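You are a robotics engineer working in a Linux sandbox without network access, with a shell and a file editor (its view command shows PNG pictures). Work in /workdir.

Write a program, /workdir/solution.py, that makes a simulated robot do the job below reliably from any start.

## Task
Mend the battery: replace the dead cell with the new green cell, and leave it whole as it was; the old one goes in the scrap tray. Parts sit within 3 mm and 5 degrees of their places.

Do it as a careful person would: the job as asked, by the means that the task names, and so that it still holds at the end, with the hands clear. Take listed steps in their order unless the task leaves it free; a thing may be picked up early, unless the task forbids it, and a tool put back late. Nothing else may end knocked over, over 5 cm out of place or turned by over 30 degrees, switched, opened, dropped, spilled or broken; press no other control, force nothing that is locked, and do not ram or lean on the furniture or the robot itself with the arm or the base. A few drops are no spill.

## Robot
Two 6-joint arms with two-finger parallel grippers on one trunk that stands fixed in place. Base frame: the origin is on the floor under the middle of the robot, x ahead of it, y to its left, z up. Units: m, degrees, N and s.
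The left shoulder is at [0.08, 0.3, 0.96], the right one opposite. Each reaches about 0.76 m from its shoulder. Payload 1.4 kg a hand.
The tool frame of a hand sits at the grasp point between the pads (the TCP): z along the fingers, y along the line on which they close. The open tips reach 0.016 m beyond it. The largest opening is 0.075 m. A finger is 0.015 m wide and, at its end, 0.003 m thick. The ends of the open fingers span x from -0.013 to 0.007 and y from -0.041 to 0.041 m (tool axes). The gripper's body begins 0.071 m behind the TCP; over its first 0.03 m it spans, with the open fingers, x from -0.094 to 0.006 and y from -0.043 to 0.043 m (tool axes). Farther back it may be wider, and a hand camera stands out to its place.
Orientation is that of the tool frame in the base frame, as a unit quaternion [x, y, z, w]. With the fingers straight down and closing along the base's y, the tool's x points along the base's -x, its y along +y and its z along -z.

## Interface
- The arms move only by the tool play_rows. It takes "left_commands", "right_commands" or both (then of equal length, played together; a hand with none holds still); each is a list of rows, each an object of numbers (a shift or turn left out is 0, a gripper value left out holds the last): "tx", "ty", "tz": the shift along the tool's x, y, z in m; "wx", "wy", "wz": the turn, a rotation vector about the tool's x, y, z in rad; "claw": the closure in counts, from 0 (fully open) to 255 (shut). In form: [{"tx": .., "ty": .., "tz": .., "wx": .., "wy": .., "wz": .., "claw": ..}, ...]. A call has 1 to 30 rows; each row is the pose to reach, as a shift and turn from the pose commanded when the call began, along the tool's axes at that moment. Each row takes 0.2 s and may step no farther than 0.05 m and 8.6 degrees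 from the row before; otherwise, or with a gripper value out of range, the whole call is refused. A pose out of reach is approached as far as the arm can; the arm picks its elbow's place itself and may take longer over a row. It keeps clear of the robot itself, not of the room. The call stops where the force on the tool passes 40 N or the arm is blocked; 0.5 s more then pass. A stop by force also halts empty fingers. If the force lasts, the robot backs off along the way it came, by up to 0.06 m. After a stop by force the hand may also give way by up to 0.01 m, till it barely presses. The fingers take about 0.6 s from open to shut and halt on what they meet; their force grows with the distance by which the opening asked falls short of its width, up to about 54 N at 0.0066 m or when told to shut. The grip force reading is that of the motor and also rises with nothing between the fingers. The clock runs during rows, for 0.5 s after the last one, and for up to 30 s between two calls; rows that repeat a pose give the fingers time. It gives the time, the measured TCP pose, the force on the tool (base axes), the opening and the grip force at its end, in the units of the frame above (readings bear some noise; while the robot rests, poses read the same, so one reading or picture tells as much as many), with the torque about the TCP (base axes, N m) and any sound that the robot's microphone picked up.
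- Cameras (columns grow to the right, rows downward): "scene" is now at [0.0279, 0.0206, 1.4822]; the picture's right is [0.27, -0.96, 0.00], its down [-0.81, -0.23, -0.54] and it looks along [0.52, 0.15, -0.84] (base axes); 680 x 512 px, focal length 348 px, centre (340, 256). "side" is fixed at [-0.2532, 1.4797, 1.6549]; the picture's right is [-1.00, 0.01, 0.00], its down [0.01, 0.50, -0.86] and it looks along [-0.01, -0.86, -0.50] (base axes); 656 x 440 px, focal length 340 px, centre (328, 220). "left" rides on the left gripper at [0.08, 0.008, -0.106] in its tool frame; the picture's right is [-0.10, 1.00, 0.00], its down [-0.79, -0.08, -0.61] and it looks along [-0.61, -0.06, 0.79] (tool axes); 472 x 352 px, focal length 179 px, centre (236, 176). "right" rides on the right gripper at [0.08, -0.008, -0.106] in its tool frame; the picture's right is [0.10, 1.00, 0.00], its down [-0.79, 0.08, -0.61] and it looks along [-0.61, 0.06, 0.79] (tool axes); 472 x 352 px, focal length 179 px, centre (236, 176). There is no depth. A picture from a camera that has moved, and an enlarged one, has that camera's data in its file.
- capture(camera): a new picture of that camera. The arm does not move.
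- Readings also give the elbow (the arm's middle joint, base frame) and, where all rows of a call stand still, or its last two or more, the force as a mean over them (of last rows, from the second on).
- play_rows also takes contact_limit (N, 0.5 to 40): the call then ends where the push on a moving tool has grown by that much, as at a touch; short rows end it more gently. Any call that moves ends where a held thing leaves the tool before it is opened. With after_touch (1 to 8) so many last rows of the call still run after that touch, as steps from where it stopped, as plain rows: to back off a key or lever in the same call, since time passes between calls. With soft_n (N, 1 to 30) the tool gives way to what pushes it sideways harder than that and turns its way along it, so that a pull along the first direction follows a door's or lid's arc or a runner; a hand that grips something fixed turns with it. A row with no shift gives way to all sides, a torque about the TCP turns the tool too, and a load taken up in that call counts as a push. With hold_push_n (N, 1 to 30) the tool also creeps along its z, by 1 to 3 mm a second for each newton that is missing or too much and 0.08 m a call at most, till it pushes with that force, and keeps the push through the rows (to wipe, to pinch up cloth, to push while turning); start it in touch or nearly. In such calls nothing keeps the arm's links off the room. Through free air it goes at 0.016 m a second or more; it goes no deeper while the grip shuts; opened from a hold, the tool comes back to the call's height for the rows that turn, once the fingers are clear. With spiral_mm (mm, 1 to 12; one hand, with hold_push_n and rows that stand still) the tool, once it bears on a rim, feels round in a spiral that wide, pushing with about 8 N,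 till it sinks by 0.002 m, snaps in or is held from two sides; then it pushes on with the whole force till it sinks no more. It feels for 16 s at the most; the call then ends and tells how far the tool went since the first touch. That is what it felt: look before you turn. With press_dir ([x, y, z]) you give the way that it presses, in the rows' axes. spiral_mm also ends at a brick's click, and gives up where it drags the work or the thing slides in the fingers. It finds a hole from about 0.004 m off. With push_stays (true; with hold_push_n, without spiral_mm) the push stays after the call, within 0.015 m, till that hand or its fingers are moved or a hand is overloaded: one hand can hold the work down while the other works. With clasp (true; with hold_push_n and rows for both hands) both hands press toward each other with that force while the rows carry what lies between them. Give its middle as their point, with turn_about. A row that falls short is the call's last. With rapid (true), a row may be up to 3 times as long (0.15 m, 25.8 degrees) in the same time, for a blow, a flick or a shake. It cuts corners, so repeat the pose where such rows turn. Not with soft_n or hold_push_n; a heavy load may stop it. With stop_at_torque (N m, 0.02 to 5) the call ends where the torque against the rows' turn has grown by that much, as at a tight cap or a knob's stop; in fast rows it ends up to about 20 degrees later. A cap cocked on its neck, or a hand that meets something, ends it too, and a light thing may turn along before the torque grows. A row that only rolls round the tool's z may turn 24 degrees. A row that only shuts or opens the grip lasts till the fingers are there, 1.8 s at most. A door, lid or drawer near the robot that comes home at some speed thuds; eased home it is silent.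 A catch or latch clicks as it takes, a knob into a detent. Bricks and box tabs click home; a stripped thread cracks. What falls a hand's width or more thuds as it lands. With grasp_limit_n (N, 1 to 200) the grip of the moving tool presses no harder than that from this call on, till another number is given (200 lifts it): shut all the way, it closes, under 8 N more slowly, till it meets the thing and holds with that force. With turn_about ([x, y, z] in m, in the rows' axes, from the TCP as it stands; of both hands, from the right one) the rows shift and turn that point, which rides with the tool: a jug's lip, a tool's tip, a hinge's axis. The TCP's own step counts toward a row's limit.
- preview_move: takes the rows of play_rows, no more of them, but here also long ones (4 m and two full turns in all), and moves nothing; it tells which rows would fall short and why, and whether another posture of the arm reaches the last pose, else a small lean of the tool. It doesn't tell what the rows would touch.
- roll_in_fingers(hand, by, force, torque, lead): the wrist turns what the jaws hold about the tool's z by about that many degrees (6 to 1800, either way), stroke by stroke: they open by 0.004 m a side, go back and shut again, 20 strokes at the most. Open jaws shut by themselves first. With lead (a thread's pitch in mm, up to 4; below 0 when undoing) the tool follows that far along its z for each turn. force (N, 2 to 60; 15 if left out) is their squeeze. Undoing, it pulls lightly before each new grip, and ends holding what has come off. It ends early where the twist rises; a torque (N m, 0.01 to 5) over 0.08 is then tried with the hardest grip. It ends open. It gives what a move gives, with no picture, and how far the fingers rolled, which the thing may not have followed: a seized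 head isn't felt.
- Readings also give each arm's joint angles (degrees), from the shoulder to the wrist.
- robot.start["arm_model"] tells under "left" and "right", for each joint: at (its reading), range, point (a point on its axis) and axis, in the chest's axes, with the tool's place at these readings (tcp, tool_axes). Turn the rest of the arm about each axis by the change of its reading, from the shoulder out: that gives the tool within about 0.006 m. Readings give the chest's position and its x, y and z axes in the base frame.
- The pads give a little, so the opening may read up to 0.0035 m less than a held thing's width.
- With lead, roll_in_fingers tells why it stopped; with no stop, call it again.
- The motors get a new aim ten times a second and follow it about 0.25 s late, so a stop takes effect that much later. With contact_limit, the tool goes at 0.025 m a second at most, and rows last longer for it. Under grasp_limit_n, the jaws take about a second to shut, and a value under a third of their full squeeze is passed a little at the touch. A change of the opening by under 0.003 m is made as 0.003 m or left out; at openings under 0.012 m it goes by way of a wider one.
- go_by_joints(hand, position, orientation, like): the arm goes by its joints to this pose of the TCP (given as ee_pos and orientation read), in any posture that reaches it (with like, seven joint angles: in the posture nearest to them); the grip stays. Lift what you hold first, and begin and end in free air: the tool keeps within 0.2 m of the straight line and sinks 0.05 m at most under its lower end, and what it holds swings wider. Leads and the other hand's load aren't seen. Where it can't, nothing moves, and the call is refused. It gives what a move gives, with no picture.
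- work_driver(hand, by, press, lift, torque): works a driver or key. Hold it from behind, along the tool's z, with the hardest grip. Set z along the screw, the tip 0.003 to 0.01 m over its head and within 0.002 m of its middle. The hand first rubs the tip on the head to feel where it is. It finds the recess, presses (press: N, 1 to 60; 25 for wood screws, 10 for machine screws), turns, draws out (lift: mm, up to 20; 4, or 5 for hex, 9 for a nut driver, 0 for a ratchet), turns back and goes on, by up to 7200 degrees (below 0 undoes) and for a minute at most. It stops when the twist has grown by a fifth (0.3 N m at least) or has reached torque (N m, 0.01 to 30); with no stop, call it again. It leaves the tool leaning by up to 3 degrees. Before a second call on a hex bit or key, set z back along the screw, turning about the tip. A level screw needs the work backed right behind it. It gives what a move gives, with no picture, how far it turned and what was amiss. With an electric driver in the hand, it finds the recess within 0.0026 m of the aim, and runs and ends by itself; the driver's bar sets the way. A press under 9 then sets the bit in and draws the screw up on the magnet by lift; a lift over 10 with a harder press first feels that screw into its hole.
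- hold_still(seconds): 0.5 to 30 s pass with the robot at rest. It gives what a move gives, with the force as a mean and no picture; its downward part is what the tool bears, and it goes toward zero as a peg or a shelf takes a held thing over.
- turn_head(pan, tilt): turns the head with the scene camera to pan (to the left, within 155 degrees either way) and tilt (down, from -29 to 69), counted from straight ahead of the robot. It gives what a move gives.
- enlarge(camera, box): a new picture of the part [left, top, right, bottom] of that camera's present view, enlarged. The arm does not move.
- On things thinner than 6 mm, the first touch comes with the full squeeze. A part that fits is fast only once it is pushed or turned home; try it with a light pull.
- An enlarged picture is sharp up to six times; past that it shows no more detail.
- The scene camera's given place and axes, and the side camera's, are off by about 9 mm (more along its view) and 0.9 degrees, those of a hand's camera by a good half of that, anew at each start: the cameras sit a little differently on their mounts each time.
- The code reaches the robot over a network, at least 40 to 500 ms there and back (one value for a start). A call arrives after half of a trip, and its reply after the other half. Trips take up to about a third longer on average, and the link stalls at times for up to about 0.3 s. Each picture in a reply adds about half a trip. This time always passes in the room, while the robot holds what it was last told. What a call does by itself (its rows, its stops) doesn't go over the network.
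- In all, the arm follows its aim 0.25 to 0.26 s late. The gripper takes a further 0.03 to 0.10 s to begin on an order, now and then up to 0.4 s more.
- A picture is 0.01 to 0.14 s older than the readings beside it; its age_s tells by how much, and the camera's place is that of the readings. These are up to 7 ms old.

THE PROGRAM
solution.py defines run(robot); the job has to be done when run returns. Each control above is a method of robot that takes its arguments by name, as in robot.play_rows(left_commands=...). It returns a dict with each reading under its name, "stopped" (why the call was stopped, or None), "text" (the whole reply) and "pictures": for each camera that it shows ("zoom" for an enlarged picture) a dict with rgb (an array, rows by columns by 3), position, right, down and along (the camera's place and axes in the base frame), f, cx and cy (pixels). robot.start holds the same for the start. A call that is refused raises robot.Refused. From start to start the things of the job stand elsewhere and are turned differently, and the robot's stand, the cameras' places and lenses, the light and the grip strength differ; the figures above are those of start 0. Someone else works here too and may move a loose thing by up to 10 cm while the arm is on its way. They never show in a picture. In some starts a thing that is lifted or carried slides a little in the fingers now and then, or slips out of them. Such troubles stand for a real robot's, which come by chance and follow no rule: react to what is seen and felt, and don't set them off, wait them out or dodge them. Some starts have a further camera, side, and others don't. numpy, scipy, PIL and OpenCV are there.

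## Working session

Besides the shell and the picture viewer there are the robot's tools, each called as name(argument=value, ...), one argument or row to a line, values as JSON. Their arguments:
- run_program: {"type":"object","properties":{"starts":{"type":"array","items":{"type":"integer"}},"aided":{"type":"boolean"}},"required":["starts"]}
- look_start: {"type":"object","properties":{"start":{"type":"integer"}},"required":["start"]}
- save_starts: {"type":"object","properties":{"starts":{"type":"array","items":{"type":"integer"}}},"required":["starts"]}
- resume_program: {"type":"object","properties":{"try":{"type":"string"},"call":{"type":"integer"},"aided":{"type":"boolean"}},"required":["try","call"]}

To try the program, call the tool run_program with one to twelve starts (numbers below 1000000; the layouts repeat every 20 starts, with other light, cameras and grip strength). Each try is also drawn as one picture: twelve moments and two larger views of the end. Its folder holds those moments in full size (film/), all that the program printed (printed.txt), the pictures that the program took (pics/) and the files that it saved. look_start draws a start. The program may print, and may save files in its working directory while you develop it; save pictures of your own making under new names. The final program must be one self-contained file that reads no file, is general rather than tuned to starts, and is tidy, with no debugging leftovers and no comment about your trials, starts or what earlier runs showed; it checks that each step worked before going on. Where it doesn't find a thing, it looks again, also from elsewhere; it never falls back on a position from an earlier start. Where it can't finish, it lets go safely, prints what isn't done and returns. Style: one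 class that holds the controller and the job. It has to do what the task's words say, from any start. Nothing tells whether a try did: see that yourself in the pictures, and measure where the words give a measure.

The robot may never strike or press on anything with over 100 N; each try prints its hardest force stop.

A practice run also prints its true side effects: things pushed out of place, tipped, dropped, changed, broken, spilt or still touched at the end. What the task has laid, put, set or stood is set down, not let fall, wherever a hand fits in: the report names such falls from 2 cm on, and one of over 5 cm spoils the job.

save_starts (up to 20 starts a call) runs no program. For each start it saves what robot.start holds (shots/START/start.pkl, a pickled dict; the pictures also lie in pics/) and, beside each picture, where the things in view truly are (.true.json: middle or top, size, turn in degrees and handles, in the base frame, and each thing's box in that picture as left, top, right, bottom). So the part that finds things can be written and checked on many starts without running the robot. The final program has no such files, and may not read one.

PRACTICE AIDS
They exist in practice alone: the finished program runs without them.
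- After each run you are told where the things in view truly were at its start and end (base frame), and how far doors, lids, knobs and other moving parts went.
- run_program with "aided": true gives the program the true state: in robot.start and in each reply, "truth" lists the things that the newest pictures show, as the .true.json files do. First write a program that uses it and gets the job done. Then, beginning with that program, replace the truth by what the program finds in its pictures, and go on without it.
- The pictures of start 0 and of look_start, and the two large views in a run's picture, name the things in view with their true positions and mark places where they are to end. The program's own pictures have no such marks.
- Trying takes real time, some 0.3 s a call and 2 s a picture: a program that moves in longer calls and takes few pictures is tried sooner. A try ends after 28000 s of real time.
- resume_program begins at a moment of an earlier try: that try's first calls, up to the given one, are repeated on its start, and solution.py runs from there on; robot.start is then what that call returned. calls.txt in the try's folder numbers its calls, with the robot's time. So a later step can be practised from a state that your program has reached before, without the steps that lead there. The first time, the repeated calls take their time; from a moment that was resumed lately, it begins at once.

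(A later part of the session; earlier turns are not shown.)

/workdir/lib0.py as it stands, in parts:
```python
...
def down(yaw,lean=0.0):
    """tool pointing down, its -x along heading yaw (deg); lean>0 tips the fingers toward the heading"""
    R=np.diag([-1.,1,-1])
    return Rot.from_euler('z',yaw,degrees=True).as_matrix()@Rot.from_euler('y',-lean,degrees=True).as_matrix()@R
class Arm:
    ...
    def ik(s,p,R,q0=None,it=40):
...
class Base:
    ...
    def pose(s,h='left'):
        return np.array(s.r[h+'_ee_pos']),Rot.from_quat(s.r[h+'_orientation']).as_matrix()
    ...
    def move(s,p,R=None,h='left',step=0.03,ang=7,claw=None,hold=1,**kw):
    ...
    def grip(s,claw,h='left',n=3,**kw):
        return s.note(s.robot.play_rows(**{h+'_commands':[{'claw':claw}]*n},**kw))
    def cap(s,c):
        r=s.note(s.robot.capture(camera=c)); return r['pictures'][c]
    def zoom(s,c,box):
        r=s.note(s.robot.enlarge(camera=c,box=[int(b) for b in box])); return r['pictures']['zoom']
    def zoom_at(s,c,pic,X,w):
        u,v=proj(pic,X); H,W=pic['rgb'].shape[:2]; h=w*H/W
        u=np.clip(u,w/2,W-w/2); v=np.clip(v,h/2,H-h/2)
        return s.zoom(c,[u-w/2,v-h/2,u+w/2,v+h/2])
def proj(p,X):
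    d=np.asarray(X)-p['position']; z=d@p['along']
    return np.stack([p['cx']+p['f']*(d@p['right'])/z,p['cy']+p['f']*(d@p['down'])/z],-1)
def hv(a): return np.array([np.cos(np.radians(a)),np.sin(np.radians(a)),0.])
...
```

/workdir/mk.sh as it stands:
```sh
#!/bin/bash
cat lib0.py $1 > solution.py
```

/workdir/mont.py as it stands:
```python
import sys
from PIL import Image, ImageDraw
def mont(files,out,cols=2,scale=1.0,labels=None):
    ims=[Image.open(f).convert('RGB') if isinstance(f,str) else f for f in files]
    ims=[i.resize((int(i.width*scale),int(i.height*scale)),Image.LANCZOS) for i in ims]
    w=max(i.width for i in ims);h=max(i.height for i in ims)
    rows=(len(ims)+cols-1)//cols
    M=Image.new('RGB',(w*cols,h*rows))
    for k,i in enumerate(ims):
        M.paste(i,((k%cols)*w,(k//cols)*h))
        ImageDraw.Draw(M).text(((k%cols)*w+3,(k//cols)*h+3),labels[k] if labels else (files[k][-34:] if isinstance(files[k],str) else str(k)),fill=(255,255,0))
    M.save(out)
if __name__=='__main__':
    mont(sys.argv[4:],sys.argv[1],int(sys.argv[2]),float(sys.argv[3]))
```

View /workdir/v/a.png

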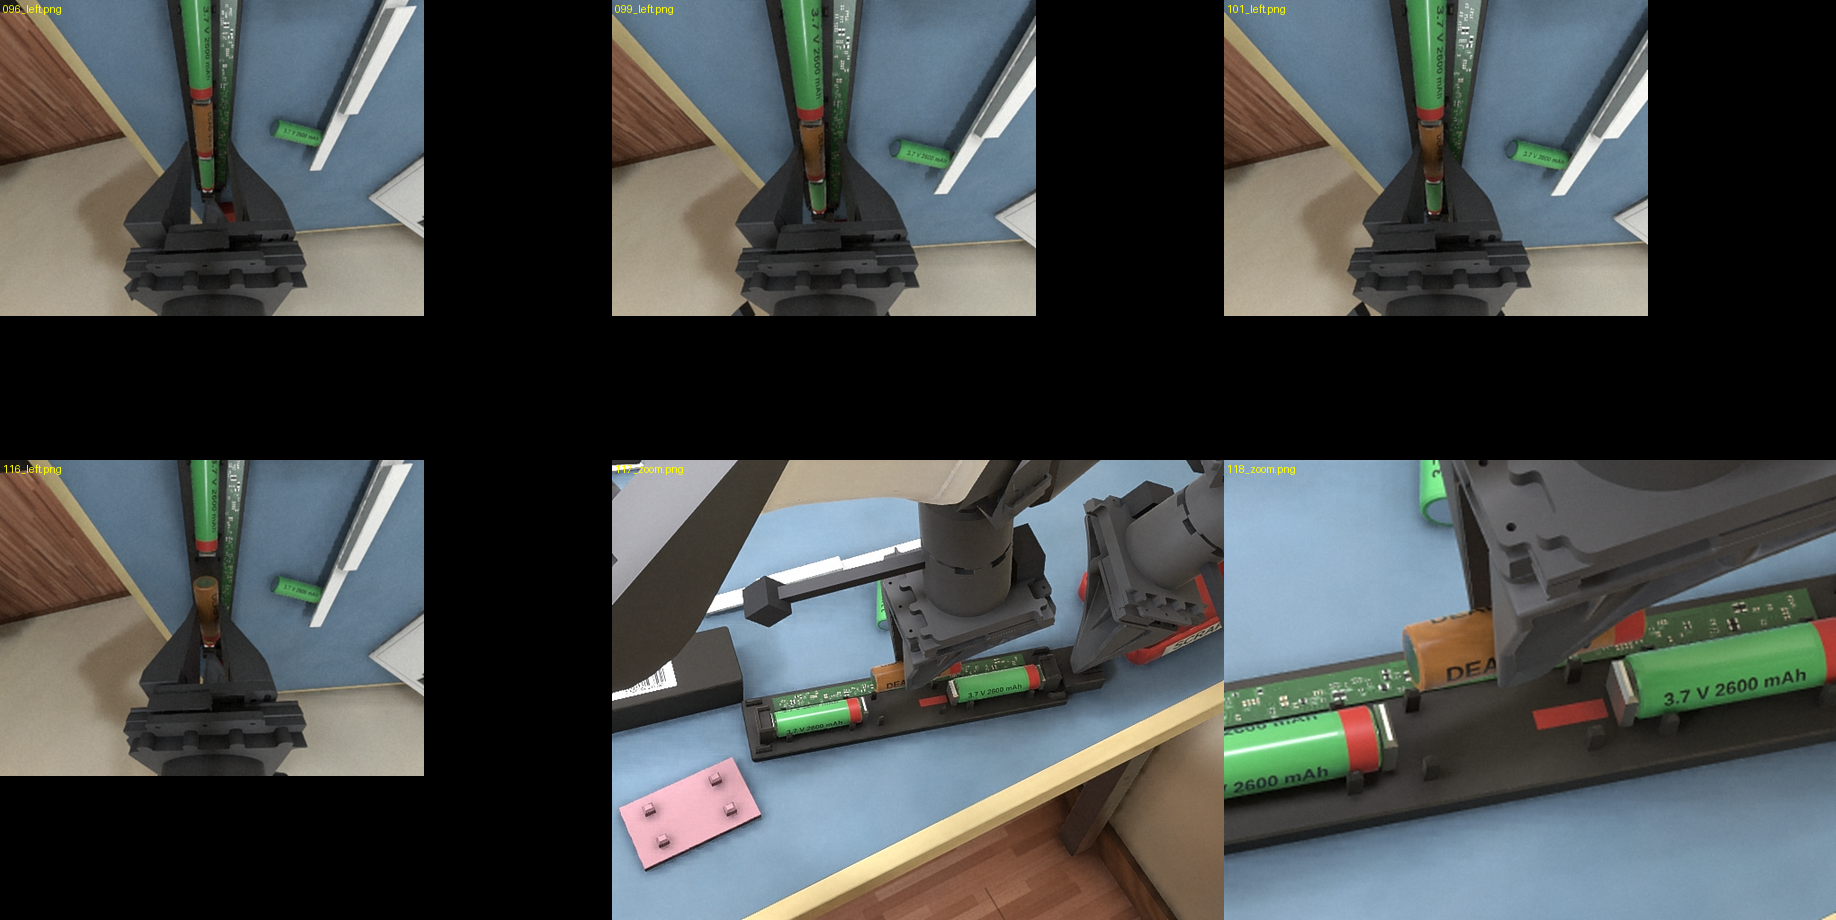

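```bash
cd /workdir; cat > col.py <<'E'
import pickle,numpy as np,cv2,json,glob
from lib0 import proj,hv
for s in range(20):
    d=pickle.load(open(f'shots/{s}/start.pkl','rb'))
    out=[]
    for c in ('scene','left','right'):
        im=d['pictures'][c]['rgb'].astype(float)
        T={t['name']:t for t in json.load(open(f'shots/{s}/pics/000_{c}.true.json'))['things'] if 'box' in t}
        m=(im[...,2]>im[...,0]*1.15)&(im[...,2]>50)&(im[...,1]>im[...,0]*1.08)
        tb=np.median(im[m],0)
        o=f"{c[0]} f{d['pictures'][c]['f']:.0f} tab{tb.astype(int)} "
        if c!='right' and 'black battery cover' in T:
            l,t,r,b=T['black battery cover']['box']; P=im[t:b,l:r].reshape(-1,3); L=P.sum(1)
            o+=f"blk{np.median(P[L<=np.percentile(L,20)],0).astype(int)} wh{np.median(P[L>=np.percentile(L,97)],0).astype(int)}"
        out.append(o)
    print(s,' | '.join(out))
E
python col.py
```

```text
0 s f348 tab[ 76  94 111] blk[19 22 23] wh[207 206 205] | l f179 tab[105 124 143] blk[41 40 38] wh[255 255 255] | r f179 tab[ 96 114 131] 
1 s f302 tab[ 89 102 113] blk[25 22 20] wh[249 237 226] | l f179 tab[105 120 131] blk[36 33 28] wh[241 230 217] | r f179 tab[ 93 109 124] 
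2 s f292 tab[104 118 122] blk[33 31 24] wh[236 224 205] | l f179 tab[124 143 148] blk[53 50 41] wh[255 255 244] | r f179 tab[109 130 133] 
3 s f283 tab[102 124 145] blk[20 20 18] wh[221 217 210] | l f179 tab[103 129 147] blk[35 34 31] wh[205 204 196] | r f179 tab[106 133 155] 
4 s f267 tab[ 89 108 122] blk[14 14 13] wh[249 248 239] | l f179 tab[116 139 157] blk[54 53 49] wh[255 255 253] | r f179 tab[ 98 112 122] 
5 s f340 tab[ 82  97 105] blk[18 17 14] wh[208 201 185] | l f179 tab[102 115 121] blk[44 39 32] wh[236 217 193] | r f179 tab[82 95 99] 
6 s f305 tab[ 91 108 116] blk[19 18 14] wh[219 211 197] | l f179 tab[114 129 134] blk[50 45 37] wh[228 211 186] | r f179 tab[ 99 111 116] 
7 s f353 tab[ 92 106 112] blk[17 16 13] wh[222 209 192] | l f179 tab[ 96 120 129] blk[31 33 28] wh[219 219 202] | r f179 tab[ 95 109 117] 
8 s f305 tab[103 121 127] blk[17 17 13] wh[246 237 219] | l f179 tab[126 149 158] blk[24 23 20] wh[252 251 242] | r f179 tab[113 133 141] 
9 s f307 tab[101 123 138] blk[21 20 18] wh[252 250 242] | l f179 tab[ 99 120 134] blk[44 44 42] wh[234 233 226] | r f179 tab[101 121 135] 
10 s f254 tab[109 133 145] blk[19 19 15] wh[255 255 255] | l f179 tab[109 124 130] blk[52 47 40] wh[235 220 205] | r f179 tab[126 154 166] 
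11 s f291 tab[ 90 106 115] blk[15 14 11] wh[221 214 199] | l f179 tab[116 139 152] blk[22 22 20] wh[255 255 255] | r f179 tab[ 94 111 118] 
12 s f260 tab[ 87 102 110] blk[16 15 11] wh[233 224 210] | l f179 tab[ 86 105 114] blk[37 35 30] wh[219 216 203] | r f179 tab[ 91 106 117] 
13 s f345 tab[68 80 83] blk[12  9  7] wh[190 181 165] | l f179 tab[106 121 125] blk[37 33 26] wh[232 217 194] | r f179 tab[75 87 91] 
14 s f350 tab[ 95 107 111] blk[14 12  8] wh[234 216 194] | l f179 tab[136 152 157] blk[52 45 37] wh[255 240 216] | r f179 tab[70 80 81] 
15 s f332 tab[ 87 110 124] blk[17 18 16] wh[242 246 239] | l f179 tab[ 94 120 139] blk[24 27 27] wh[223 231 228] | r f179 tab[ 82  98 105] 
16 s f266 tab[ 80  95 104] blk[15 15 12] wh[186 182 168] | l f179 tab[105 123 134] blk[42 41 35] wh[244 235 220] | r f179 tab[ 96 116 127] 
17 s f302 tab[ 95 117 138] blk[17 18 18] wh[231 232 233] | l f179 tab[140 169 194] blk[28 29 29] wh[255 255 255] | r f179 tab[115 137 151] 
18 s f326 tab[ 71  90 100] blk[16 18 16] wh[202 205 196] | l f179 tab[ 85 102 112] blk[23 24 21] wh[233 229 215] | r f179 tab[ 87  99 104] 
19 s f260 tab[ 92 111 121] blk[15 15 13] wh[236 232 217] | l f179 tab[ 96 120 137] blk[43 44 40] wh[225 228 218] | r f179 tab[ 97 115 129] 
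```

```bash
cd /workdir; cat > vis.py <<'E'
import cv2
import numpy as np
from types import SimpleNamespace
from scipy.spatial.transform import Rotation as Rot

TABLE_Z = 0.74
UP = np.array([0.0, 0.0, 1.0])
BENCH, BLACK, WHITE, GREEN, RED, BROWN, PINK, OTHER = range(8)
BENCH_RGB = np.array([100.0, 123.0, 144.0])
# per colour: mean and spread of log(R/G) and log(B/G), then the range of brightness
COLOURS = {BENCH: (-0.21, 0.07, 0.16, 0.07, 0.42, 1.5), BLACK: (0.02, 0.16, -0.03, 0.19, 0.0, 0.62),
           WHITE: (0.0, 0.07, -0.02, 0.08, 0.85, 9.0), GREEN: (-0.65, 0.36, -0.55, 0.30, 0.2, 2.2),
           RED: (1.2, 0.5, -0.08, 0.2, 0.25, 1.7), BROWN: (0.42, 0.17, -0.62, 0.30, 0.25, 1.7),
           PINK: (0.36, 0.13, 0.11, 0.08, 0.5, 2.0)}


def box(x, y, z, colour, bevel=0.0):
    """A box from its spans in mm."""
    spans = np.array([x, y, z]) / 1000.0
    return SimpleNamespace(round=False, mid=spans.mean(1), half=np.ptp(spans, axis=1) / 2, colour=colour,
                           bevel=bevel / 1000.0)


def rod(x, y, z, radius, colour):
    """A cylinder along x, in mm."""
    solid = box(x, (y - radius, y + radius), (z - radius, z + radius), colour)
    solid.round = True
    return solid


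def frame(p, R, solids=(), spread=None):
    """A body or camera; with spread (3 in m, 3 in degrees) a fit may move it about that far."""
    return SimpleNamespace(p=np.array(p, float), R=np.array(R, float), solids=list(solids), spread=spread)


def unit(v):
    return np.asarray(v, float) / np.linalg.norm(v, axis=-1, keepdims=True)


def turn(vector):
    return Rot.from_rotvec(vector).as_matrix()


def about_z(degrees):
    return turn(UP * np.radians(degrees))


def camera_of(picture):
    axes = np.stack([picture["right"], picture["down"], picture["along"]], 1)
    return frame(picture["position"], Rot.from_matrix(axes).as_matrix())


def bench_gain(rgb):
    """Gains that give the bench top its standard colour."""
    pixels = cv2.blur(rgb, (3, 3))[::2, ::2].reshape(-1, 3).astype(float)
    r, g, b = pixels.T
    blue = (b > 1.1 * r) & (g > 1.06 * r) & (b > 0.98 * g) & (b < 1.9 * r) & (g > 55)
    if blue.sum() < 200:
        return np.ones(3)
    return BENCH_RGB / np.median(pixels[blue], 0)


def likeness(rgb):
    """How well balanced pixels match each colour, from 0 to 1, along a new last axis."""
    r, g, b = np.moveaxis(rgb + 4.0, -1, 0)
    u, v, light = np.log(r / g), np.log(b / g), (r + g + b - 12.0) / BENCH_RGB.sum()
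    out = np.zeros(rgb.shape[:-1] + (OTHER + 1,), np.float32)
    for colour, (u0, du, v0, dv, dim, bright) in COLOURS.items():
        far = ((u - u0) / du) ** 2 + ((v - v0) / dv) ** 2
        out[..., colour] = np.clip(np.minimum(light - dim, bright - light) / 0.12 + 0.5, 0, 1) / (1 + (far / 3) ** 3)
    out[..., BLACK] = np.maximum(out[..., BLACK], np.clip((0.3 - light) / 0.08, 0, 1))
    out[..., WHITE] = np.maximum(out[..., WHITE], np.clip((np.minimum(np.minimum(r, g), b) - 185) / 20, 0, 1))
    return out


def view_of(picture, camera, gain=None):
    gain = bench_gain(picture["rgb"]) if gain is None else gain
    rgb = (picture["rgb"] * gain).astype(np.float32)
    return SimpleNamespace(rgb=rgb, camera=camera, gain=gain, f=picture["f"],
                           centre=np.array([picture["cx"], picture["cy"]]) - 0.5, size=np.array(rgb.shape[1::-1]))


def project(view, points):
    local = (np.asarray(points) - view.camera.p) @ view.camera.R
    return view.centre + view.f * local[..., :2] / np.maximum(local[..., 2:], 1e-3)


def rays(view, pixels):
    flat = (np.asarray(pixels, float) - view.centre) / view.f
    return unit(np.concatenate([flat, np.ones(flat.shape[:-1] + (1,))], -1) @ view.camera.R.T)


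def on_plane(view, pixels, height):
    way = rays(view, pixels)
    return view.camera.p + way * (height - view.camera.p[2]) / np.minimum(way[..., 2:], -1e-3)


def sample(image, pixels):
    flat = np.asarray(pixels, np.float32).reshape(len(pixels), -1, 2)
    out = cv2.remap(image, flat[..., 0], flat[..., 1], cv2.INTER_LINEAR, borderMode=cv2.BORDER_REPLICATE)
    return out.reshape(np.shape(pixels)[:-1] + image.shape[2:])


def cast(origin, ways, bodies):
    """Distance and colour of what each ray meets first; past the bodies lies the bench."""
    depth = (TABLE_Z - origin[2]) / np.minimum(ways[:, 2], -1e-6)
    colour = np.full(len(ways), BENCH)
    for body in bodies:
        start, way = (origin - body.p) @ body.R, ways @ body.R
        way = np.where(np.abs(way) < 1e-9, 1e-9, way)
        for solid in body.solids:
            o = start - solid.mid
            a, b = (-solid.half - o) / way, (solid.half - o) / way
            near, far = np.minimum(a, b), np.maximum(a, b)
            if solid.round:
                square, half = (way[:, 1:] ** 2).sum(1), way[:, 1:] @ o[1:]
                root = half ** 2 - square * (o[1:] @ o[1:] - solid.half[1] ** 2)
                chord = np.sqrt(np.maximum(root, 0))
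                near, far = np.maximum(near[:, 0], (-half - chord) / square), np.minimum(far[:, 0], (chord - half) / square)
            else:
                near, far = near.max(1), far.min(1)
            hit = (near < far) & (near > 0) & (near < depth)
            depth, colour = np.where(hit, near, depth), np.where(hit, solid.colour, colour)
    return depth, colour


def outline(solid, eye, step):
    """Points and tangents along the outline of a solid as seen from the eye, in its body's axes."""
    points, tangents = [], []
    eye = eye - solid.mid

    def line(axis, through, reach, radius, outward):
        count = int(np.clip(2 * reach / step, 1, 60))
        along = np.eye(3)[axis]
        spots = through + np.outer(((np.arange(count) + 0.5) / count * 2 - 1) * reach, along)
        sight = (eye - through) * (1 - along)
        side = unit(np.cross(along, sight))
        side = side * np.sign(side @ outward)
        slant = radius / np.linalg.norm(sight)
        points.append(spots + radius * (side * np.sqrt(max(1 - slant ** 2, 0)) + unit(sight) * slant))
        tangents.append(np.tile(along, (count, 1)))

    if solid.round:
        radius = solid.half[1]
        for sign in (-1, 1):
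            line(0, np.zeros(3), solid.half[0] - 0.001, radius, sign * np.cross([1, 0, 0], eye))
            angle = np.linspace(0, 2 * np.pi, int(np.clip(9 * radius / step, 10, 36)), endpoint=False)
            ring = np.stack([0 * angle, np.cos(angle), np.sin(angle)], 1)
            points.append(ring * radius + [sign * solid.half[0], 0, 0])
            tangents.append(np.cross([1, 0, 0], ring))
    else:
        for axis in range(3):
            i, j = (axis + 1) % 3, (axis + 2) % 3
            reach = solid.half[axis] - solid.bevel - 0.001
            for si in (-1, 1):
                for sj in (-1, 1):
                    if reach > 0 and (si * eye[i] > solid.half[i]) != (sj * eye[j] > solid.half[j]):
                        outward = si * np.eye(3)[i] + sj * np.eye(3)[j]
                        line(axis, outward * (solid.half - solid.bevel), reach, solid.bevel, outward)
    if not points:
        return np.zeros((0, 3)), np.zeros((0, 3))
    return np.vstack(points) + solid.mid, np.vstack(tangents)


def edges(view, body, bodies):
    """The points of a body's outline that should show between two known colours."""
    eye = view.camera.p
    step = 7 * np.linalg.norm(body.p - eye) / view.f
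    parts = [outline(solid, (eye - body.p) @ body.R, step) for solid in body.solids if solid.colour != OTHER]
    local, tangent = np.vstack([p for p, _ in parts]), np.vstack([t for _, t in parts])
    world = body.p + local @ body.R.T
    pixel = project(view, world)
    along = project(view, world + 1e-4 * tangent @ body.R.T) - pixel
    keep = ((pixel > 5) & (pixel < view.size - 6)).all(1) & (np.linalg.norm(along, axis=1) > 1e-4)
    local, world, pixel, along = local[keep], world[keep], pixel[keep], unit(along[keep])
    normal = along[:, ::-1] * [1, -1]
    offsets = np.array([-3.5, -1.8, 0, 1.8, 3.5])
    depth, colour = cast(eye, rays(view, pixel[:, None] + normal[:, None] * offsets[:, None]).reshape(-1, 3), bodies)
    depth, colour = depth.reshape(-1, 5), colour.reshape(-1, 5)
    keep = ((depth[:, 2] > np.linalg.norm(world - eye, axis=1) - 0.003) & (colour != OTHER).all(1)
            & (colour[:, 0] == colour[:, 1]) & (colour[:, 3] == colour[:, 4]) & (colour[:, 1] != colour[:, 3]))
    return SimpleNamespace(view=view, body=body, local=local[keep], pixel=pixel[keep], normal=normal[keep],
                           sides=colour[keep][:, [1, 3]])


def measure(edge, reach):
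    """Looks across each expected edge for the step between its two colours."""
    count = len(edge.pixel)
    edge.found, edge.good = edge.pixel, np.zeros(count, bool)
    if not count:
        return edge
    offsets = np.arange(-reach - 4, reach + 5)
    spots = edge.pixel[:, None] + edge.normal[:, None] * offsets[:, None]
    along = edge.normal[:, None, ::-1] * [1, -1]
    profile = sum(sample(edge.view.rgb, spots + k * along) for k in (-1.5, 0, 1.5)) / 3
    like, rows = likeness(profile), np.arange(count)
    before, after = like[rows, :, edge.sides[:, 0]], like[rows, :, edge.sides[:, 1]]
    match = np.minimum(before[:, :-8] + before[:, 1:-7] + before[:, 2:-6], after[:, 6:-2] + after[:, 7:-1] + after[:, 8:]) / 3
    slope = np.linalg.norm(profile[:, 5:-3] - profile[:, 3:-5], axis=2)
    best = np.argmax(match * slope * (1 - 0.3 * (offsets[4:-4] / reach) ** 2), 1)
    window = profile[rows[:, None], best[:, None] + np.arange(1, 8)]
    step = window[:, 5:].mean(1) - window[:, :2].mean(1)
    rise = np.maximum((np.diff(window, axis=1) * step[:, None]).sum(2), 0)
    rise = np.maximum(rise - 0.2 * rise.max(1, keepdims=True), 0)
    shift = offsets[4:-4][best] + rise @ (np.arange(6) - 2.5) / (rise.sum(1) + 1e-9)
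    edge.found = edge.pixel + edge.normal * shift[:, None]
    edge.good = ((match[rows, best] > 0.45) & (slope[rows, best] > 14)
                 & ((edge.found > 3) & (edge.found < edge.view.size - 4)).all(1))
    return edge


def misfit(edge):
    world = edge.body.p + edge.local @ edge.body.R.T
    return ((project(edge.view, world) - edge.found) * edge.normal).sum(1), world


def fit(views, bodies, reaches, blockers=()):
    """Moves the free bodies and cameras till the bodies' outlines lie on the edges in the views.

    Each reach is one round's search range in m. Every body gets .score, the share of its expected edge that
    was found, and .count, how many points those are.
    """
    free = list({id(f): f for f in list(bodies) + [v.camera for v in views] if f.spread is not None}.values())
    slot = {id(f): 6 * i for i, f in enumerate(free)}
    prior = [(f.p.copy(), f.R.copy()) for f in free]
    stiffness = np.concatenate([np.r_[f.spread[:3], np.radians(f.spread[3:])] for f in free]) ** -2.0
    for reach in reaches:
        found = []
        for view in views:
            for body in bodies:
                pixels = int(np.clip(reach * view.f / np.linalg.norm(body.p - view.camera.p), 2, 60))
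                edge = measure(edges(view, body, list(bodies) + list(blockers)), pixels)
                edge.reach = pixels
                found.append(edge)
        for soft in (0.6, 0.4, 0.25, 0.15, 0.1):
            away = np.concatenate([np.r_[f.p - p, Rot.from_matrix(f.R @ R.T).as_rotvec()] for f, (p, R) in zip(free, prior)])
            matrix, pull = np.diag(stiffness), stiffness * away
            for edge in found:
                error, world = misfit(edge)
                camera = edge.view.camera
                local = (world - camera.p) @ camera.R
                slope = np.c_[edge.normal, -(edge.normal * local[:, :2]).sum(1) / local[:, 2]]
                slope = (slope * edge.view.f / local[:, 2:]) @ camera.R.T
                rows = np.zeros((len(error), len(pull)))
                for moved, sign in ((edge.body, 1), (camera, -1)):
                    if id(moved) in slot:
                        rows[:, slot[id(moved)]:slot[id(moved)] + 6] = sign * np.c_[slope, np.cross(world - moved.p, slope)]
                noise = np.hypot(1.0, 0.0007 * edge.view.f / local[:, 2])
                scale = np.maximum(soft * edge.reach, 0.6 * noise)
                weight = edge.good / (1 + (error / scale) ** 2) ** 2 / noise ** 2
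                matrix, pull = matrix + rows.T @ (rows * weight[:, None]), pull + rows.T @ (weight * error)
            for f, change in zip(free, -np.linalg.solve(matrix, pull).reshape(-1, 6)):
                f.p, f.R = f.p + change[:3], turn(change[3:]) @ f.R
    doubt = np.sqrt(np.diag(np.linalg.inv(matrix)))
    for f in free:
        f.doubt = doubt[slot[id(f)]:slot[id(f)] + 6]
    for edge in found:
        slack = max(1.0, 0.0007 * edge.view.f / np.linalg.norm(edge.body.p - edge.view.camera.p))
        edge.good &= np.abs(misfit(edge)[0]) < slack
    for body in bodies:
        good = np.concatenate([edge.good for edge in found if edge.body is body])
        body.count, body.score = int(good.sum()), good.sum() / max(len(good), 1)
    return found
E
cat > dev.py <<'E'
import json,glob,pickle,os
import numpy as np,cv2
from PIL import Image
from vis import *
def load(path):
    d=json.load(open(path.replace('.png','.json'))); d={k:np.array(v) if isinstance(v,list) else v for k,v in d.items()}
    d['rgb']=np.array(Image.open(path).convert('RGB')); return d
def draw(view,found,scale=1,wire=(),crop=None):
    im=np.clip(view.rgb,0,255).astype(np.uint8)
    im=(255*(im/255.)**0.7).astype(np.uint8)
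    im=cv2.resize(im,None,fx=scale,fy=scale,interpolation=cv2.INTER_CUBIC)
    S=lambda p:tuple(int(round(x)) for x in np.clip((p+0.5)*scale-0.5,-9999,9999))
    for b in wire:
        for s in b.solids:
            if s.round: continue
            c=np.array([[i,j,k] for i in(-1,1) for j in(-1,1) for k in(-1,1)])*s.half+s.mid
            uv=project(view,b.p+c@b.R.T)
            for i in range(8):
                for m in (1,2,4):
                    if not i&m: cv2.line(im,S(uv[i]),S(uv[i|m]),(255,255,0),1)
    for e in found:
        if e.view is not view: continue
        P=project(view,e.body.p+e.local@e.body.R.T)
        for p,g in zip(P,e.good): cv2.circle(im,S(p),1,(0,255,255) if g else (255,0,255),-1)
    im=Image.fromarray(im)
    return im.crop([c*scale for c in crop]) if crop else im
def eul(R): return Rot.from_matrix(R).as_euler('xyz',degrees=True).round(2)
def rv(R): return np.degrees(Rot.from_matrix(R).as_rotvec()).round(2)
def classes(view):
    L=likeness(cv2.blur(view.rgb,(2,2))); pal=np.array([[60,120,255],[0,0,0],[255,255,255],[0,255,0],[255,0,0],[255,150,0],[255,150,255],[128,128,128]],np.uint8)
    L[...,OTHER]=0.4
    return Image.fromarray(pal[L.argmax(-1)])
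E
cat > t1.py <<'E'
from dev import *
from mont import mont
ims=[]
for f in ['runs/009_start3/pics/046_zoom.png','runs/013_start3/pics/118_zoom.png','runs/009_start3/pics/054_left.png','runs/013_start3/pics/116_left.png','shots/13/pics/000_scene.png','shots/14/pics/000_left.png']:
    p=load(f); v=view_of(p,camera_of(p)); ims.append(classes(v))
mont(ims,'v/a.png',3,0.75)
E
python t1.py
```

```text
(no output)
```

View /workdir/v/a.png

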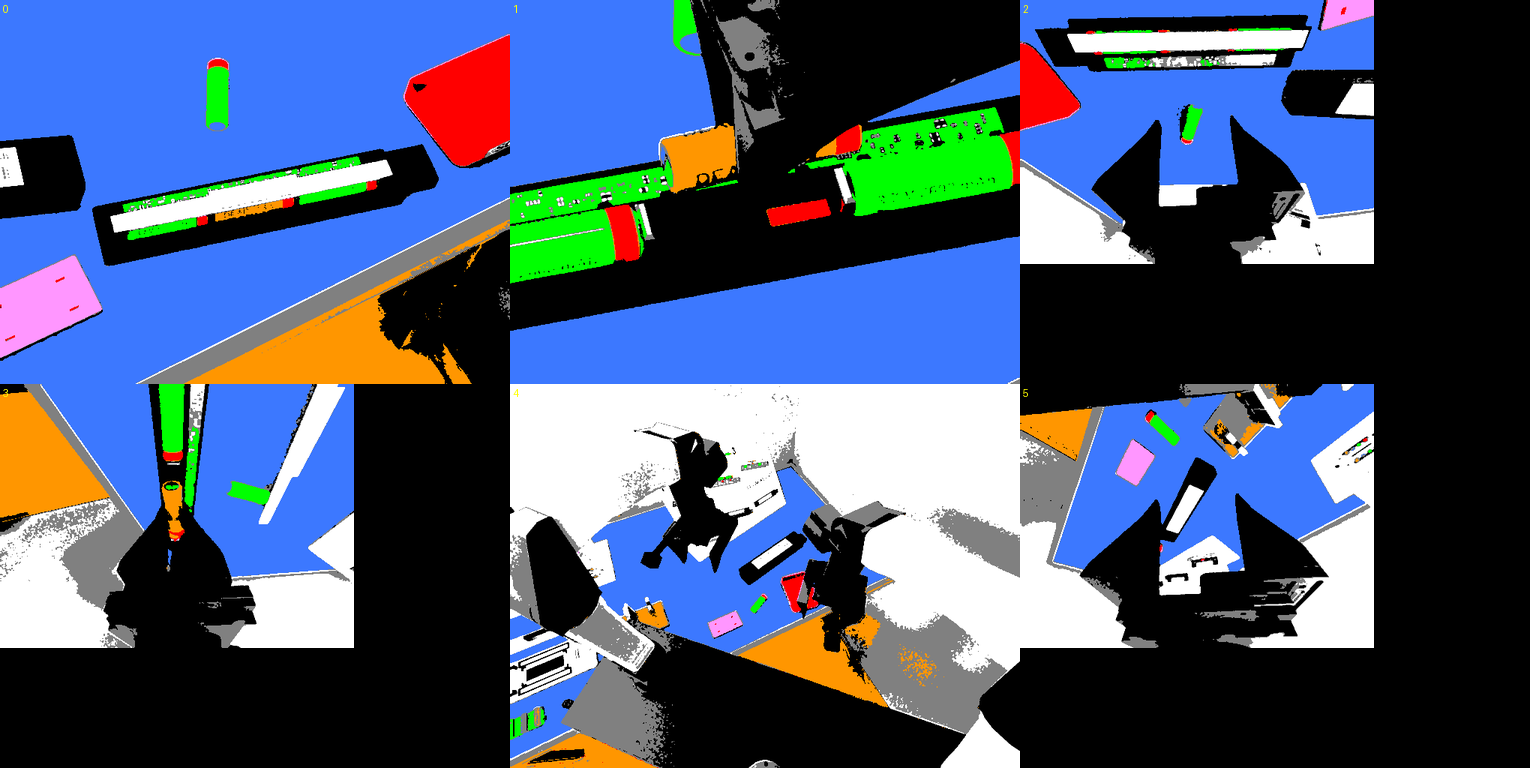

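```bash
cd /workdir; cat > model.py <<'E'
from vis import *
G=dict(con_x=154,con_y0=-17,con_y1=17,con_z=16,post_in=107,post_out=116,post_w=10,post_z=31,tab_in=106,tab_out=120,tab_y0=18,tab_y1=22,tab_z=13,
 pcb_x=100,pcb_y0=10,pcb_y1=21,pcb_z=9,row=-4,pitch=70.5,cell_r=9.2,cell_z=17.2,band0=23.5,band1=32.5,cell_h=32.5,strip_x=113,strip_w=7,strip_z0=27,strip_z1=30,han_x=30,han_w=6.5,han_z=40,
 bev=0.8,base_x=124,base_y=25,base_z=8,cov_bev=1.5,lab_x0=-75,lab_x1=75,lab_y=17,cov_z=44,cov_x=124,cov_y=25,mark0=12,mark1=30,mark_w=3)
def cell_solids(g,x,y,z,colour):
    return [rod((x-g['cell_h'],x+g['band0']),y,z,g['cell_r'],colour),rod((x+g['band0'],x+g['band1']),y,z,g['cell_r'],RED)]
def shell_solids(g,cells=(GREEN,BROWN,GREEN)):
    s=[box((-g['base_x'],g['base_x']),(-g['base_y'],g['base_y']),(0,g['base_z']),BLACK,g['bev']),box((120,g['con_x']),(g['con_y0'],g['con_y1']),(0,g['con_z']),BLACK,g['bev']),
       box((-g['pcb_x'],g['pcb_x']),(g['pcb_y0'],g['pcb_y1']),(8,g['pcb_z']),GREEN)]
    for e in (-1,1):
        s.append(box(sorted((e*g['post_in'],e*g['post_out'])),(g['row']-g['post_w'],g['row']+g['post_w']),(8,g['strip_z0']),BLACK))
        for k in (-1,1):
            s.append(box(sorted((e*g['tab_in'],e*g['tab_out'])),sorted((k*g['tab_y0'],k*g['tab_y1'])),(8,g['tab_z']),BLACK,0.5))
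    for i,c in enumerate(cells):
        x=(i-1)*g['pitch']
        if c is not None: s+=cell_solids(g,x,g['row'],g['cell_z'],c)
        else: s.append(box((x+g['mark0'],x+g['mark1']),(g['row']-g['mark_w'],g['row']+g['mark_w']),(8,8.2),RED))
    return s
def strip_solids(g):
    return [box((-g['strip_x'],g['strip_x']),(g['row']-g['strip_w'],g['row']+g['strip_w']),(g['strip_z0'],g['strip_z1']),WHITE,0.3),box((-g['han_x'],g['han_x']),(g['row']-g['han_w'],g['row']+g['han_w']),(g['strip_z1'],g['han_z']),WHITE,0.5)]
def cover_solids(g):
    return [box((-g['cov_x'],g['cov_x']),(-g['cov_y'],g['cov_y']),(8,g['cov_z']),BLACK,g['cov_bev']),box((g['lab_x0'],g['lab_x1']),(-g['lab_y'],g['lab_y']),(g['cov_z'],g['cov_z']+0.1),WHITE)]
E
cat > t2.py <<'E'
from dev import *
from model import *
from mont import mont
D='runs/009_start3/pics/'
groups=[['046_zoom','047_zoom','048_zoom','049_zoom'],['051_left'],['054_left','055_zoom','056_zoom','057_zoom'],['059_left']]
R=about_z(-59); body=frame(np.array([0.442,0.049,0.74])-0.015*R[:,0],R,shell_solids(G)+strip_solids(G))
V={}
for g in groups:
    p=load(D+g[0]+'.png'); cam=camera_of(p); c0=camera_of(p); gain=bench_gain(p['rgb'])
    vs=[view_of(load(D+n+'.png'),cam,gain) for n in g]
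    cam.spread=[0.01]*3+([1]*3 if 'zoom' in g[0] else [4]*3)
    fit(vs[:1],[body],[0.02,0.015,0.01,0.005,0.003]); found=fit(vs,[body],[0.003,0.002,0.0015])
    print(g[0],body.score,body.count,(cam.p-c0.p).round(4),rv(cam.R@c0.R.T))
    for n,v in zip(g,vs): V[n]=draw(v,found,1.5 if 'left' in n or n>'05' else 1,[body])
mont([V[k] for k in ('047_zoom','049_zoom','055_zoom','057_zoom')],'v/a.png',2,1.2)
E
python t2.py
```

```text
046_zoom 0.7861635220125787 1125 [0.0293 0.0074 0.0186] [-0.61  1.97 -0.42]
051_left 0.8404907975460123 137 [0.0135 0.0035 0.0043] [0.59 3.99 4.01]
054_left 0.7113502935420744 727 [0.0155 0.0053 0.0019] [-0.12  4.63  4.13]
059_left 0.7135135135135136 132 [0.0093 0.0063 0.0005] [0.25 4.09 4.03]
```

View /workdir/v/a.png

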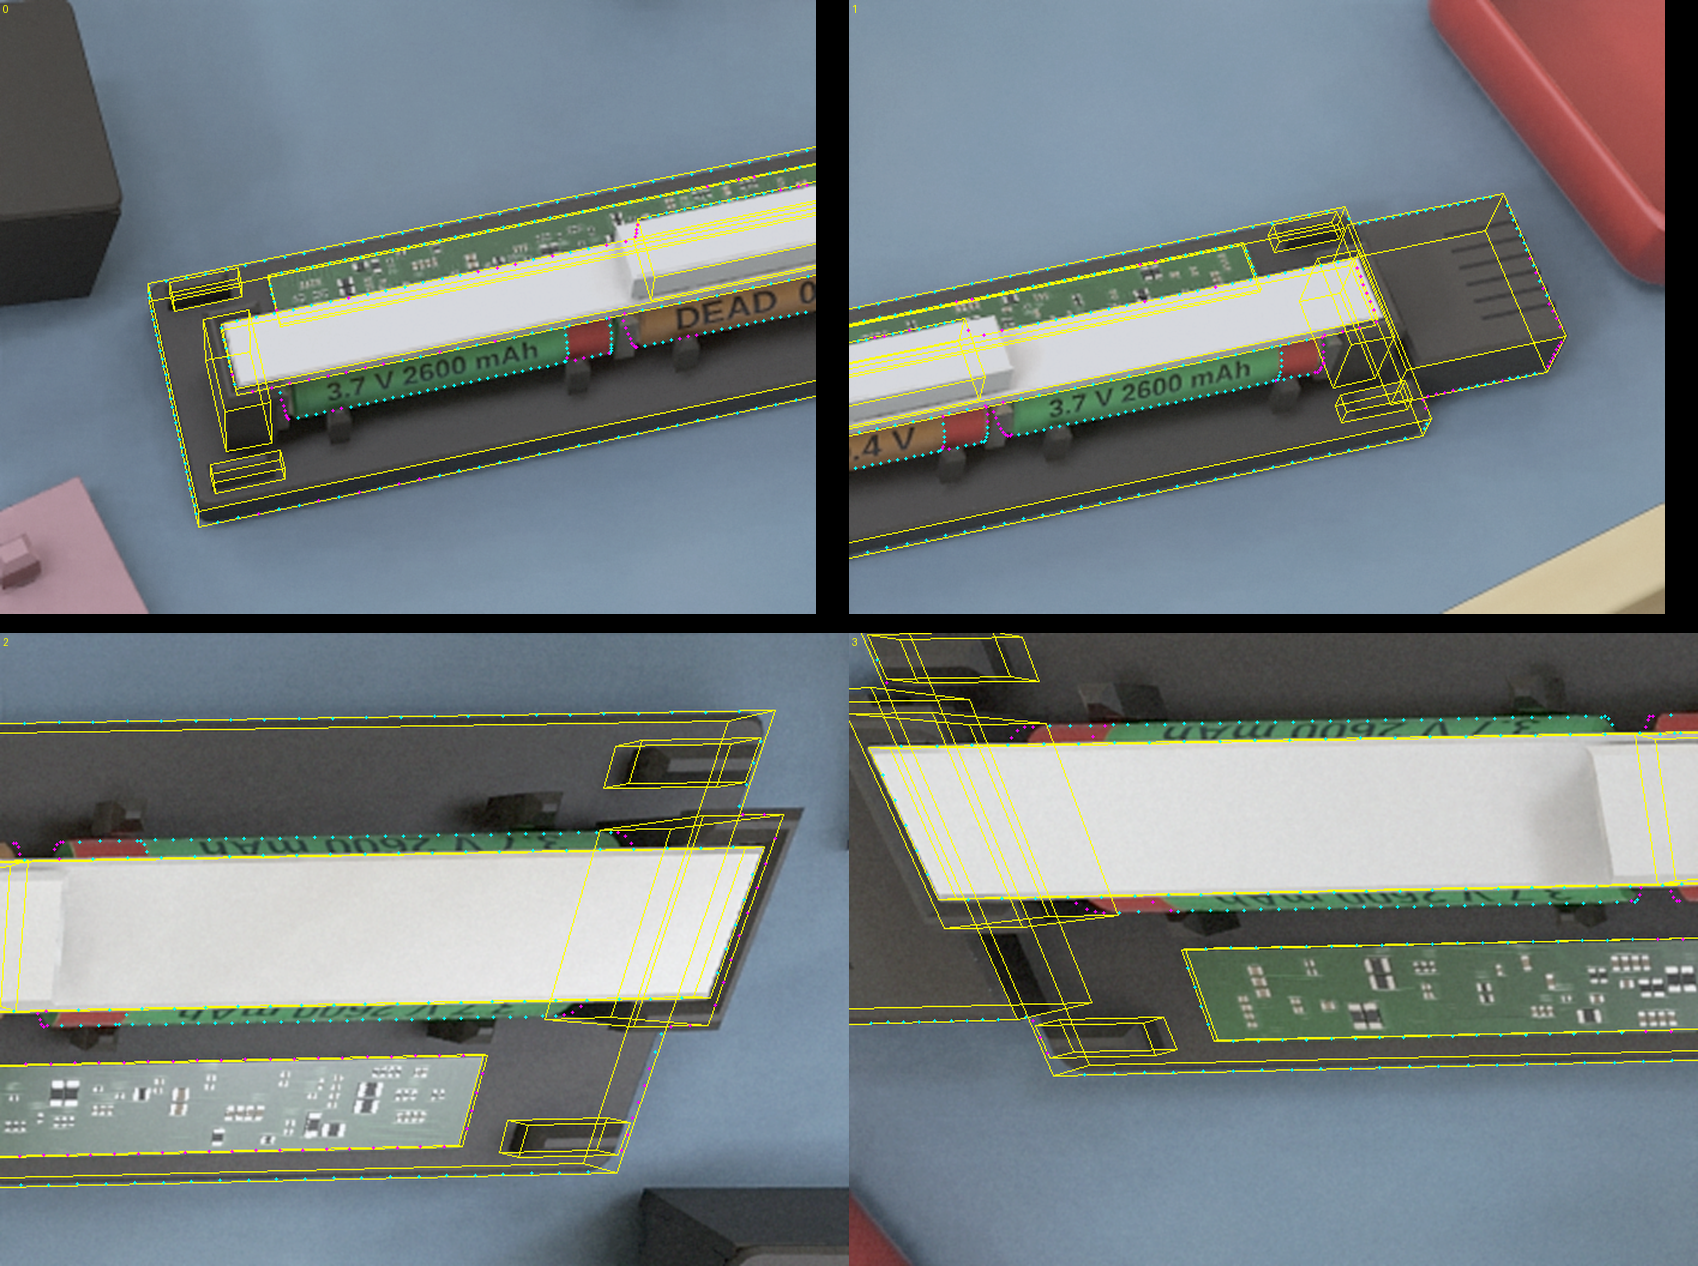

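```bash
cd /workdir; cat > e7.py <<'E'
def run(robot):
    b=Base(robot); data=[]
    c=b.truth['black battery cover']; C=np.array(c['centre']); yaw=c['yaw']; ax=hv(yaw); lat=hv(yaw+90)
    A=Arm(robot.start['arm_model']['left'],np.array(robot.start['chest position']))
    def snap(cam,zoom=None):
        p=b.cap(cam); pics=[p]
        if zoom: pics.append(b.zoom(cam,zoom))
        data.append(dict(cam=cam,pics=pics,r={k:v for k,v in b.r.items() if k not in('pictures','truth')}))
    rng=np.random.default_rng(int(C[0]*1000))
    b.shift([-0.03,-0.15,0],h='right')
    n=0
    for trial in range(400):
        head=yaw+rng.choice([0,0,90,-90,45])+rng.uniform(-15,15); lean=rng.uniform(-5,30)
        P=C+ax*rng.uniform(-0.1,0.05)+lat*rng.uniform(-0.06,0.02)+hv(head)*rng.uniform(-0.02,0.04); P[2]=rng.uniform(0.84,0.9)
        R=down(head,lean)
        q,e=A.ik(P,R)
        q=np.degrees(q)
        if e>1e-3 or q[2]<20 or abs(q[3])>78 or abs(q[5])>110: continue
        if Rot.from_matrix(R@b.pose()[1].T).magnitude()>2.6: continue
        b.move(P,R); snap('left',[118,30,354,206] if n%3==0 else None); n+=1
        if n==14: break
    b.move([0.25,0.42,0.97],down(0))
    for cl in (0,130,255):
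        b.grip(cl,n=4); snap('left',[157,100,315,218])
    sc=b.cap('scene'); data.append(dict(cam='scene',pics=[sc,b.zoom_at('scene',sc,C,150),b.zoom_at('scene',sc,C+0.07*ax,75),b.zoom_at('scene',sc,C-0.07*ax,75)]))
    pickle.dump(dict(data=data,truth=b.truth,model=robot.start['arm_model']),open('data.pkl','wb'))
E
./mk.sh e7.py
```

```text
(no output)
```

run_program(
  starts=[3,6,14],
  aided=true,
)

```text
start 3: the program ran to its end; ended at 52 s after 48 calls; force stops 0; side effects: none; picture: runs/014_start3/film.png
truly, at the start (base frame, m): battery shell middle [0.441, 0.044, 0.755], turned -59.0 degrees; green cell middle [0.527, 0.114, 0.749], turned 15.0 degrees; black battery cover middle [0.434, 0.057, 0.766], turned -59.0 degrees; scrap tray top [0.593, -0.107, 0.744], turned -45.0 degrees; cradle middle [0.299, 0.193, 0.747], turned -45.0 degrees; red controller card middle [0.259, 0.396, 0.786], turned -45.0 degrees; blue bumper middle [0.177, 0.298, 0.747], turned -45.0 degrees; white dust filter middle [0.218, 0.437, 0.79], turned -45.0 degrees; fan rack middle [0.218, 0.437, 0.75], turned -45.0 degrees; yellow bumper middle [0.112, 0.363, 0.747], turned -45.0 degrees; case fan middle [0.18, 0.475, 0.781], turned -45.0 degrees; leaflet middle [0.728, 0.304, 0.873], turned -60.0 degrees; green bumper middle [0.079, 0.396, 0.747], turned -45.0 degrees; scrap tray middle [0.593, -0.107, 0.752], turned -45.0 degrees
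truly, at the end (base frame, m): battery shell middle [0.441, 0.044, 0.755], turned -59.0 degrees; green cell middle [0.527, 0.114, 0.749], turned 15.0 degrees; black battery cover middle [0.434, 0.057, 0.766], turned -59.0 degrees; scrap tray top [0.593, -0.107, 0.744], turned -45.0 degrees; red controller card middle [0.259, 0.396, 0.786], turned -45.0 degrees; white dust filter middle [0.218, 0.437, 0.79], turned -45.0 degrees; case fan middle [0.18, 0.475, 0.781], turned -45.0 degrees; fan rack middle [0.218, 0.437, 0.75], turned -45.0 degrees; red bumper middle [0.144, 0.331, 0.747], turned -45.0 degrees; blue bumper middle [0.177, 0.298, 0.747], turned -45.0 degrees; yellow bumper middle [0.112, 0.363, 0.747], turned -45.0 degrees; green bumper middle [0.079, 0.396, 0.747], turned -45.0 degrees; cradle middle [0.299, 0.193, 0.747], turned -45.0 degrees; drive store base middle [0.03, 0.596, 0.814], turned -45.0 degrees; top bar middle [0.108, 0.674, 0.753], turned -45.0 degrees; leaflet middle [0.245, 0.811, 0.873], turned -45.0 degrees

start 6: the program ran to its end; ended at 62 s after 48 calls; force stops 0; side effects: none; picture: runs/014_start6/film.png
truly, at the start (base frame, m): battery shell middle [0.449, 0.251, 0.755], turned -21.0 degrees; green cell middle [0.395, 0.041, 0.749], turned -23.0 degrees; black battery cover middle [0.435, 0.256, 0.766], turned -21.0 degrees; scrap tray top [0.557, -0.072, 0.744], turned -45.0 degrees; cradle middle [0.264, 0.228, 0.747], turned -45.0 degrees; red controller card middle [0.224, 0.431, 0.786], turned -45.0 degrees; white dust filter middle [0.182, 0.472, 0.79], turned -45.0 degrees; fan rack middle [0.182, 0.472, 0.75], turned -45.0 degrees; red bumper middle [0.109, 0.366, 0.747], turned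 -45.0 degrees; scrap tray middle [0.557, -0.072, 0.752], turned -45.0 degrees; case fan middle [0.144, 0.511, 0.781], turned -45.0 degrees; yellow bumper middle [0.076, 0.399, 0.747], turned -45.0 degrees; leaflet middle [0.726, 0.356, 0.873], turned -49.0 degrees; green bumper middle [0.044, 0.431, 0.747], turned -45.0 degrees
truly, at the end (base frame, m): battery shell middle [0.449, 0.251, 0.755], turned -21.0 degrees; green cell middle [0.395, 0.041, 0.749], turned -23.0 degrees; black battery cover middle [0.435, 0.256, 0.766], turned -21.0 degrees; scrap tray top [0.557, -0.072, 0.744], turned -45.0 degrees; red controller card middle [0.224, 0.431, 0.786], turned -45.0 degrees; white dust filter middle [0.182, 0.472, 0.79], turned -45.0 degrees; case fan middle [0.144, 0.511, 0.781], turned -45.0 degrees; fan rack middle [0.182, 0.472, 0.75], turned -45.0 degrees; blue bumper middle [0.141, 0.334, 0.747], turned -45.0 degrees; red bumper middle [0.109, 0.366, 0.747], turned -45.0 degrees; yellow bumper middle [0.076, 0.399, 0.747], turned -45.0 degrees; cradle middle [0.264, 0.228, 0.747], turned -45.0 degrees; green bumper middle [0.044, 0.431, 0.747], turned -45.0 degrees; scrap tray middle [0.557, -0.072, 0.752], turned -45.0 degrees; drive store base middle [-0.005, 0.631, 0.814], turned -45.0 degrees; top bar middle [0.073, 0.709, 0.753], turned -45.0 degrees

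start 14: the program ran to its end; ended at 47 s after 48 calls; force stops 0; side effects: none; picture: runs/014_start14/film.png
truly, at the start (base frame, m): battery shell middle [0.39, 0.313, 0.755], turned -32.0 degrees; green cell middle [0.202, 0.307, 0.749], turned -138.0 degrees; black battery cover middle [0.378, 0.321, 0.766], turned -32.0 degrees; scrap tray top [0.538, 0.153, 0.744], turned -133.0 degrees; red controller card middle [0.224, 0.431, 0.786], turned -45.0 degrees; white dust filter middle [0.182, 0.472, 0.79], turned -45.0 degrees; blue bumper middle [0.141, 0.334, 0.747], turned -45.0 degrees; red bumper middle [0.109, 0.366, 0.747], turned -45.0 degrees; fan rack middle [0.182, 0.472, 0.75], turned -45.0 degrees; cradle middle [0.264, 0.228, 0.747], turned -45.0 degrees; case fan middle [0.144, 0.511, 0.781], turned -45.0 degrees; yellow bumper middle [0.076, 0.399, 0.747], turned -45.0 degrees; green bumper middle [0.044, 0.431, 0.747], turned -45.0 degrees; black knurled nut middle [-0.018, 0.476, 0.748], turned -45.0 degrees; scrap tray middle [0.538, 0.153, 0.752], turned -133.0 degrees; drive store base middle [-0.005, 0.631, 0.814], turned -45.0 degrees
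truly, at the end (base frame, m): battery shell middle [0.39, 0.313, 0.755], turned -32.0 degrees; green cell middle [0.202, 0.307, 0.749], turned -138.0 degrees; black battery cover middle [0.378, 0.321, 0.766], turned -32.0 degrees; scrap tray top [0.538, 0.153, 0.744], turned -133.0 degrees; red controller card middle [0.224, 0.431, 0.786], turned -45.0 degrees; white dust filter middle [0.182, 0.472, 0.79], turned -45.0 degrees; case fan middle [0.144, 0.511, 0.781], turned -45.0 degrees; fan rack middle [0.182, 0.472, 0.75], turned -45.0 degrees; blue bumper middle [0.141, 0.334, 0.747], turned -45.0 degrees; red bumper middle [0.109, 0.366, 0.747], turned -45.0 degrees; yellow bumper middle [0.076, 0.399, 0.747], turned -45.0 degrees; cradle middle [0.264, 0.228, 0.747], turned -45.0 degrees; green bumper middle [0.044, 0.431, 0.747], turned -45.0 degrees; black knurled nut middle [-0.018, 0.476, 0.748], turned -45.0 degrees; drive store base middle [-0.005, 0.631, 0.814], turned -45.0 degrees; top bar middle [0.073, 0.709, 0.753], turned -45.0 degrees
```

```bash
cd /workdir; ls runs/014_start3; cat > t3.py <<'E'
from dev import *
from mont import mont
ims=[]
for s in (3,14):
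    D=pickle.load(open(f'runs/014_start{s}/data.pkl','rb'))['data']
    for d in D[-4:-1]:
        ims.append(Image.fromarray((255*(d['pics'][1]['rgb']/255.)**0.6).astype(np.uint8)))
        print(d['r']['left_width'],d['pics'][1]['f'],d['pics'][1]['cx'],d['pics'][1]['cy'])
mont(ims,'v/a.png',3,1.1)
E
python t3.py
```

```text
calls.txt
data.pkl
film
film.png
pics
printed.txt
solution.py
0.075 535.3 236.0 226.7
0.037 535.3 236.0 226.7
0.0 535.3 236.0 226.7
0.0749 535.3 236.0 226.7
0.037 535.3 236.0 226.7
0.0 535.3 236.0 226.7
```

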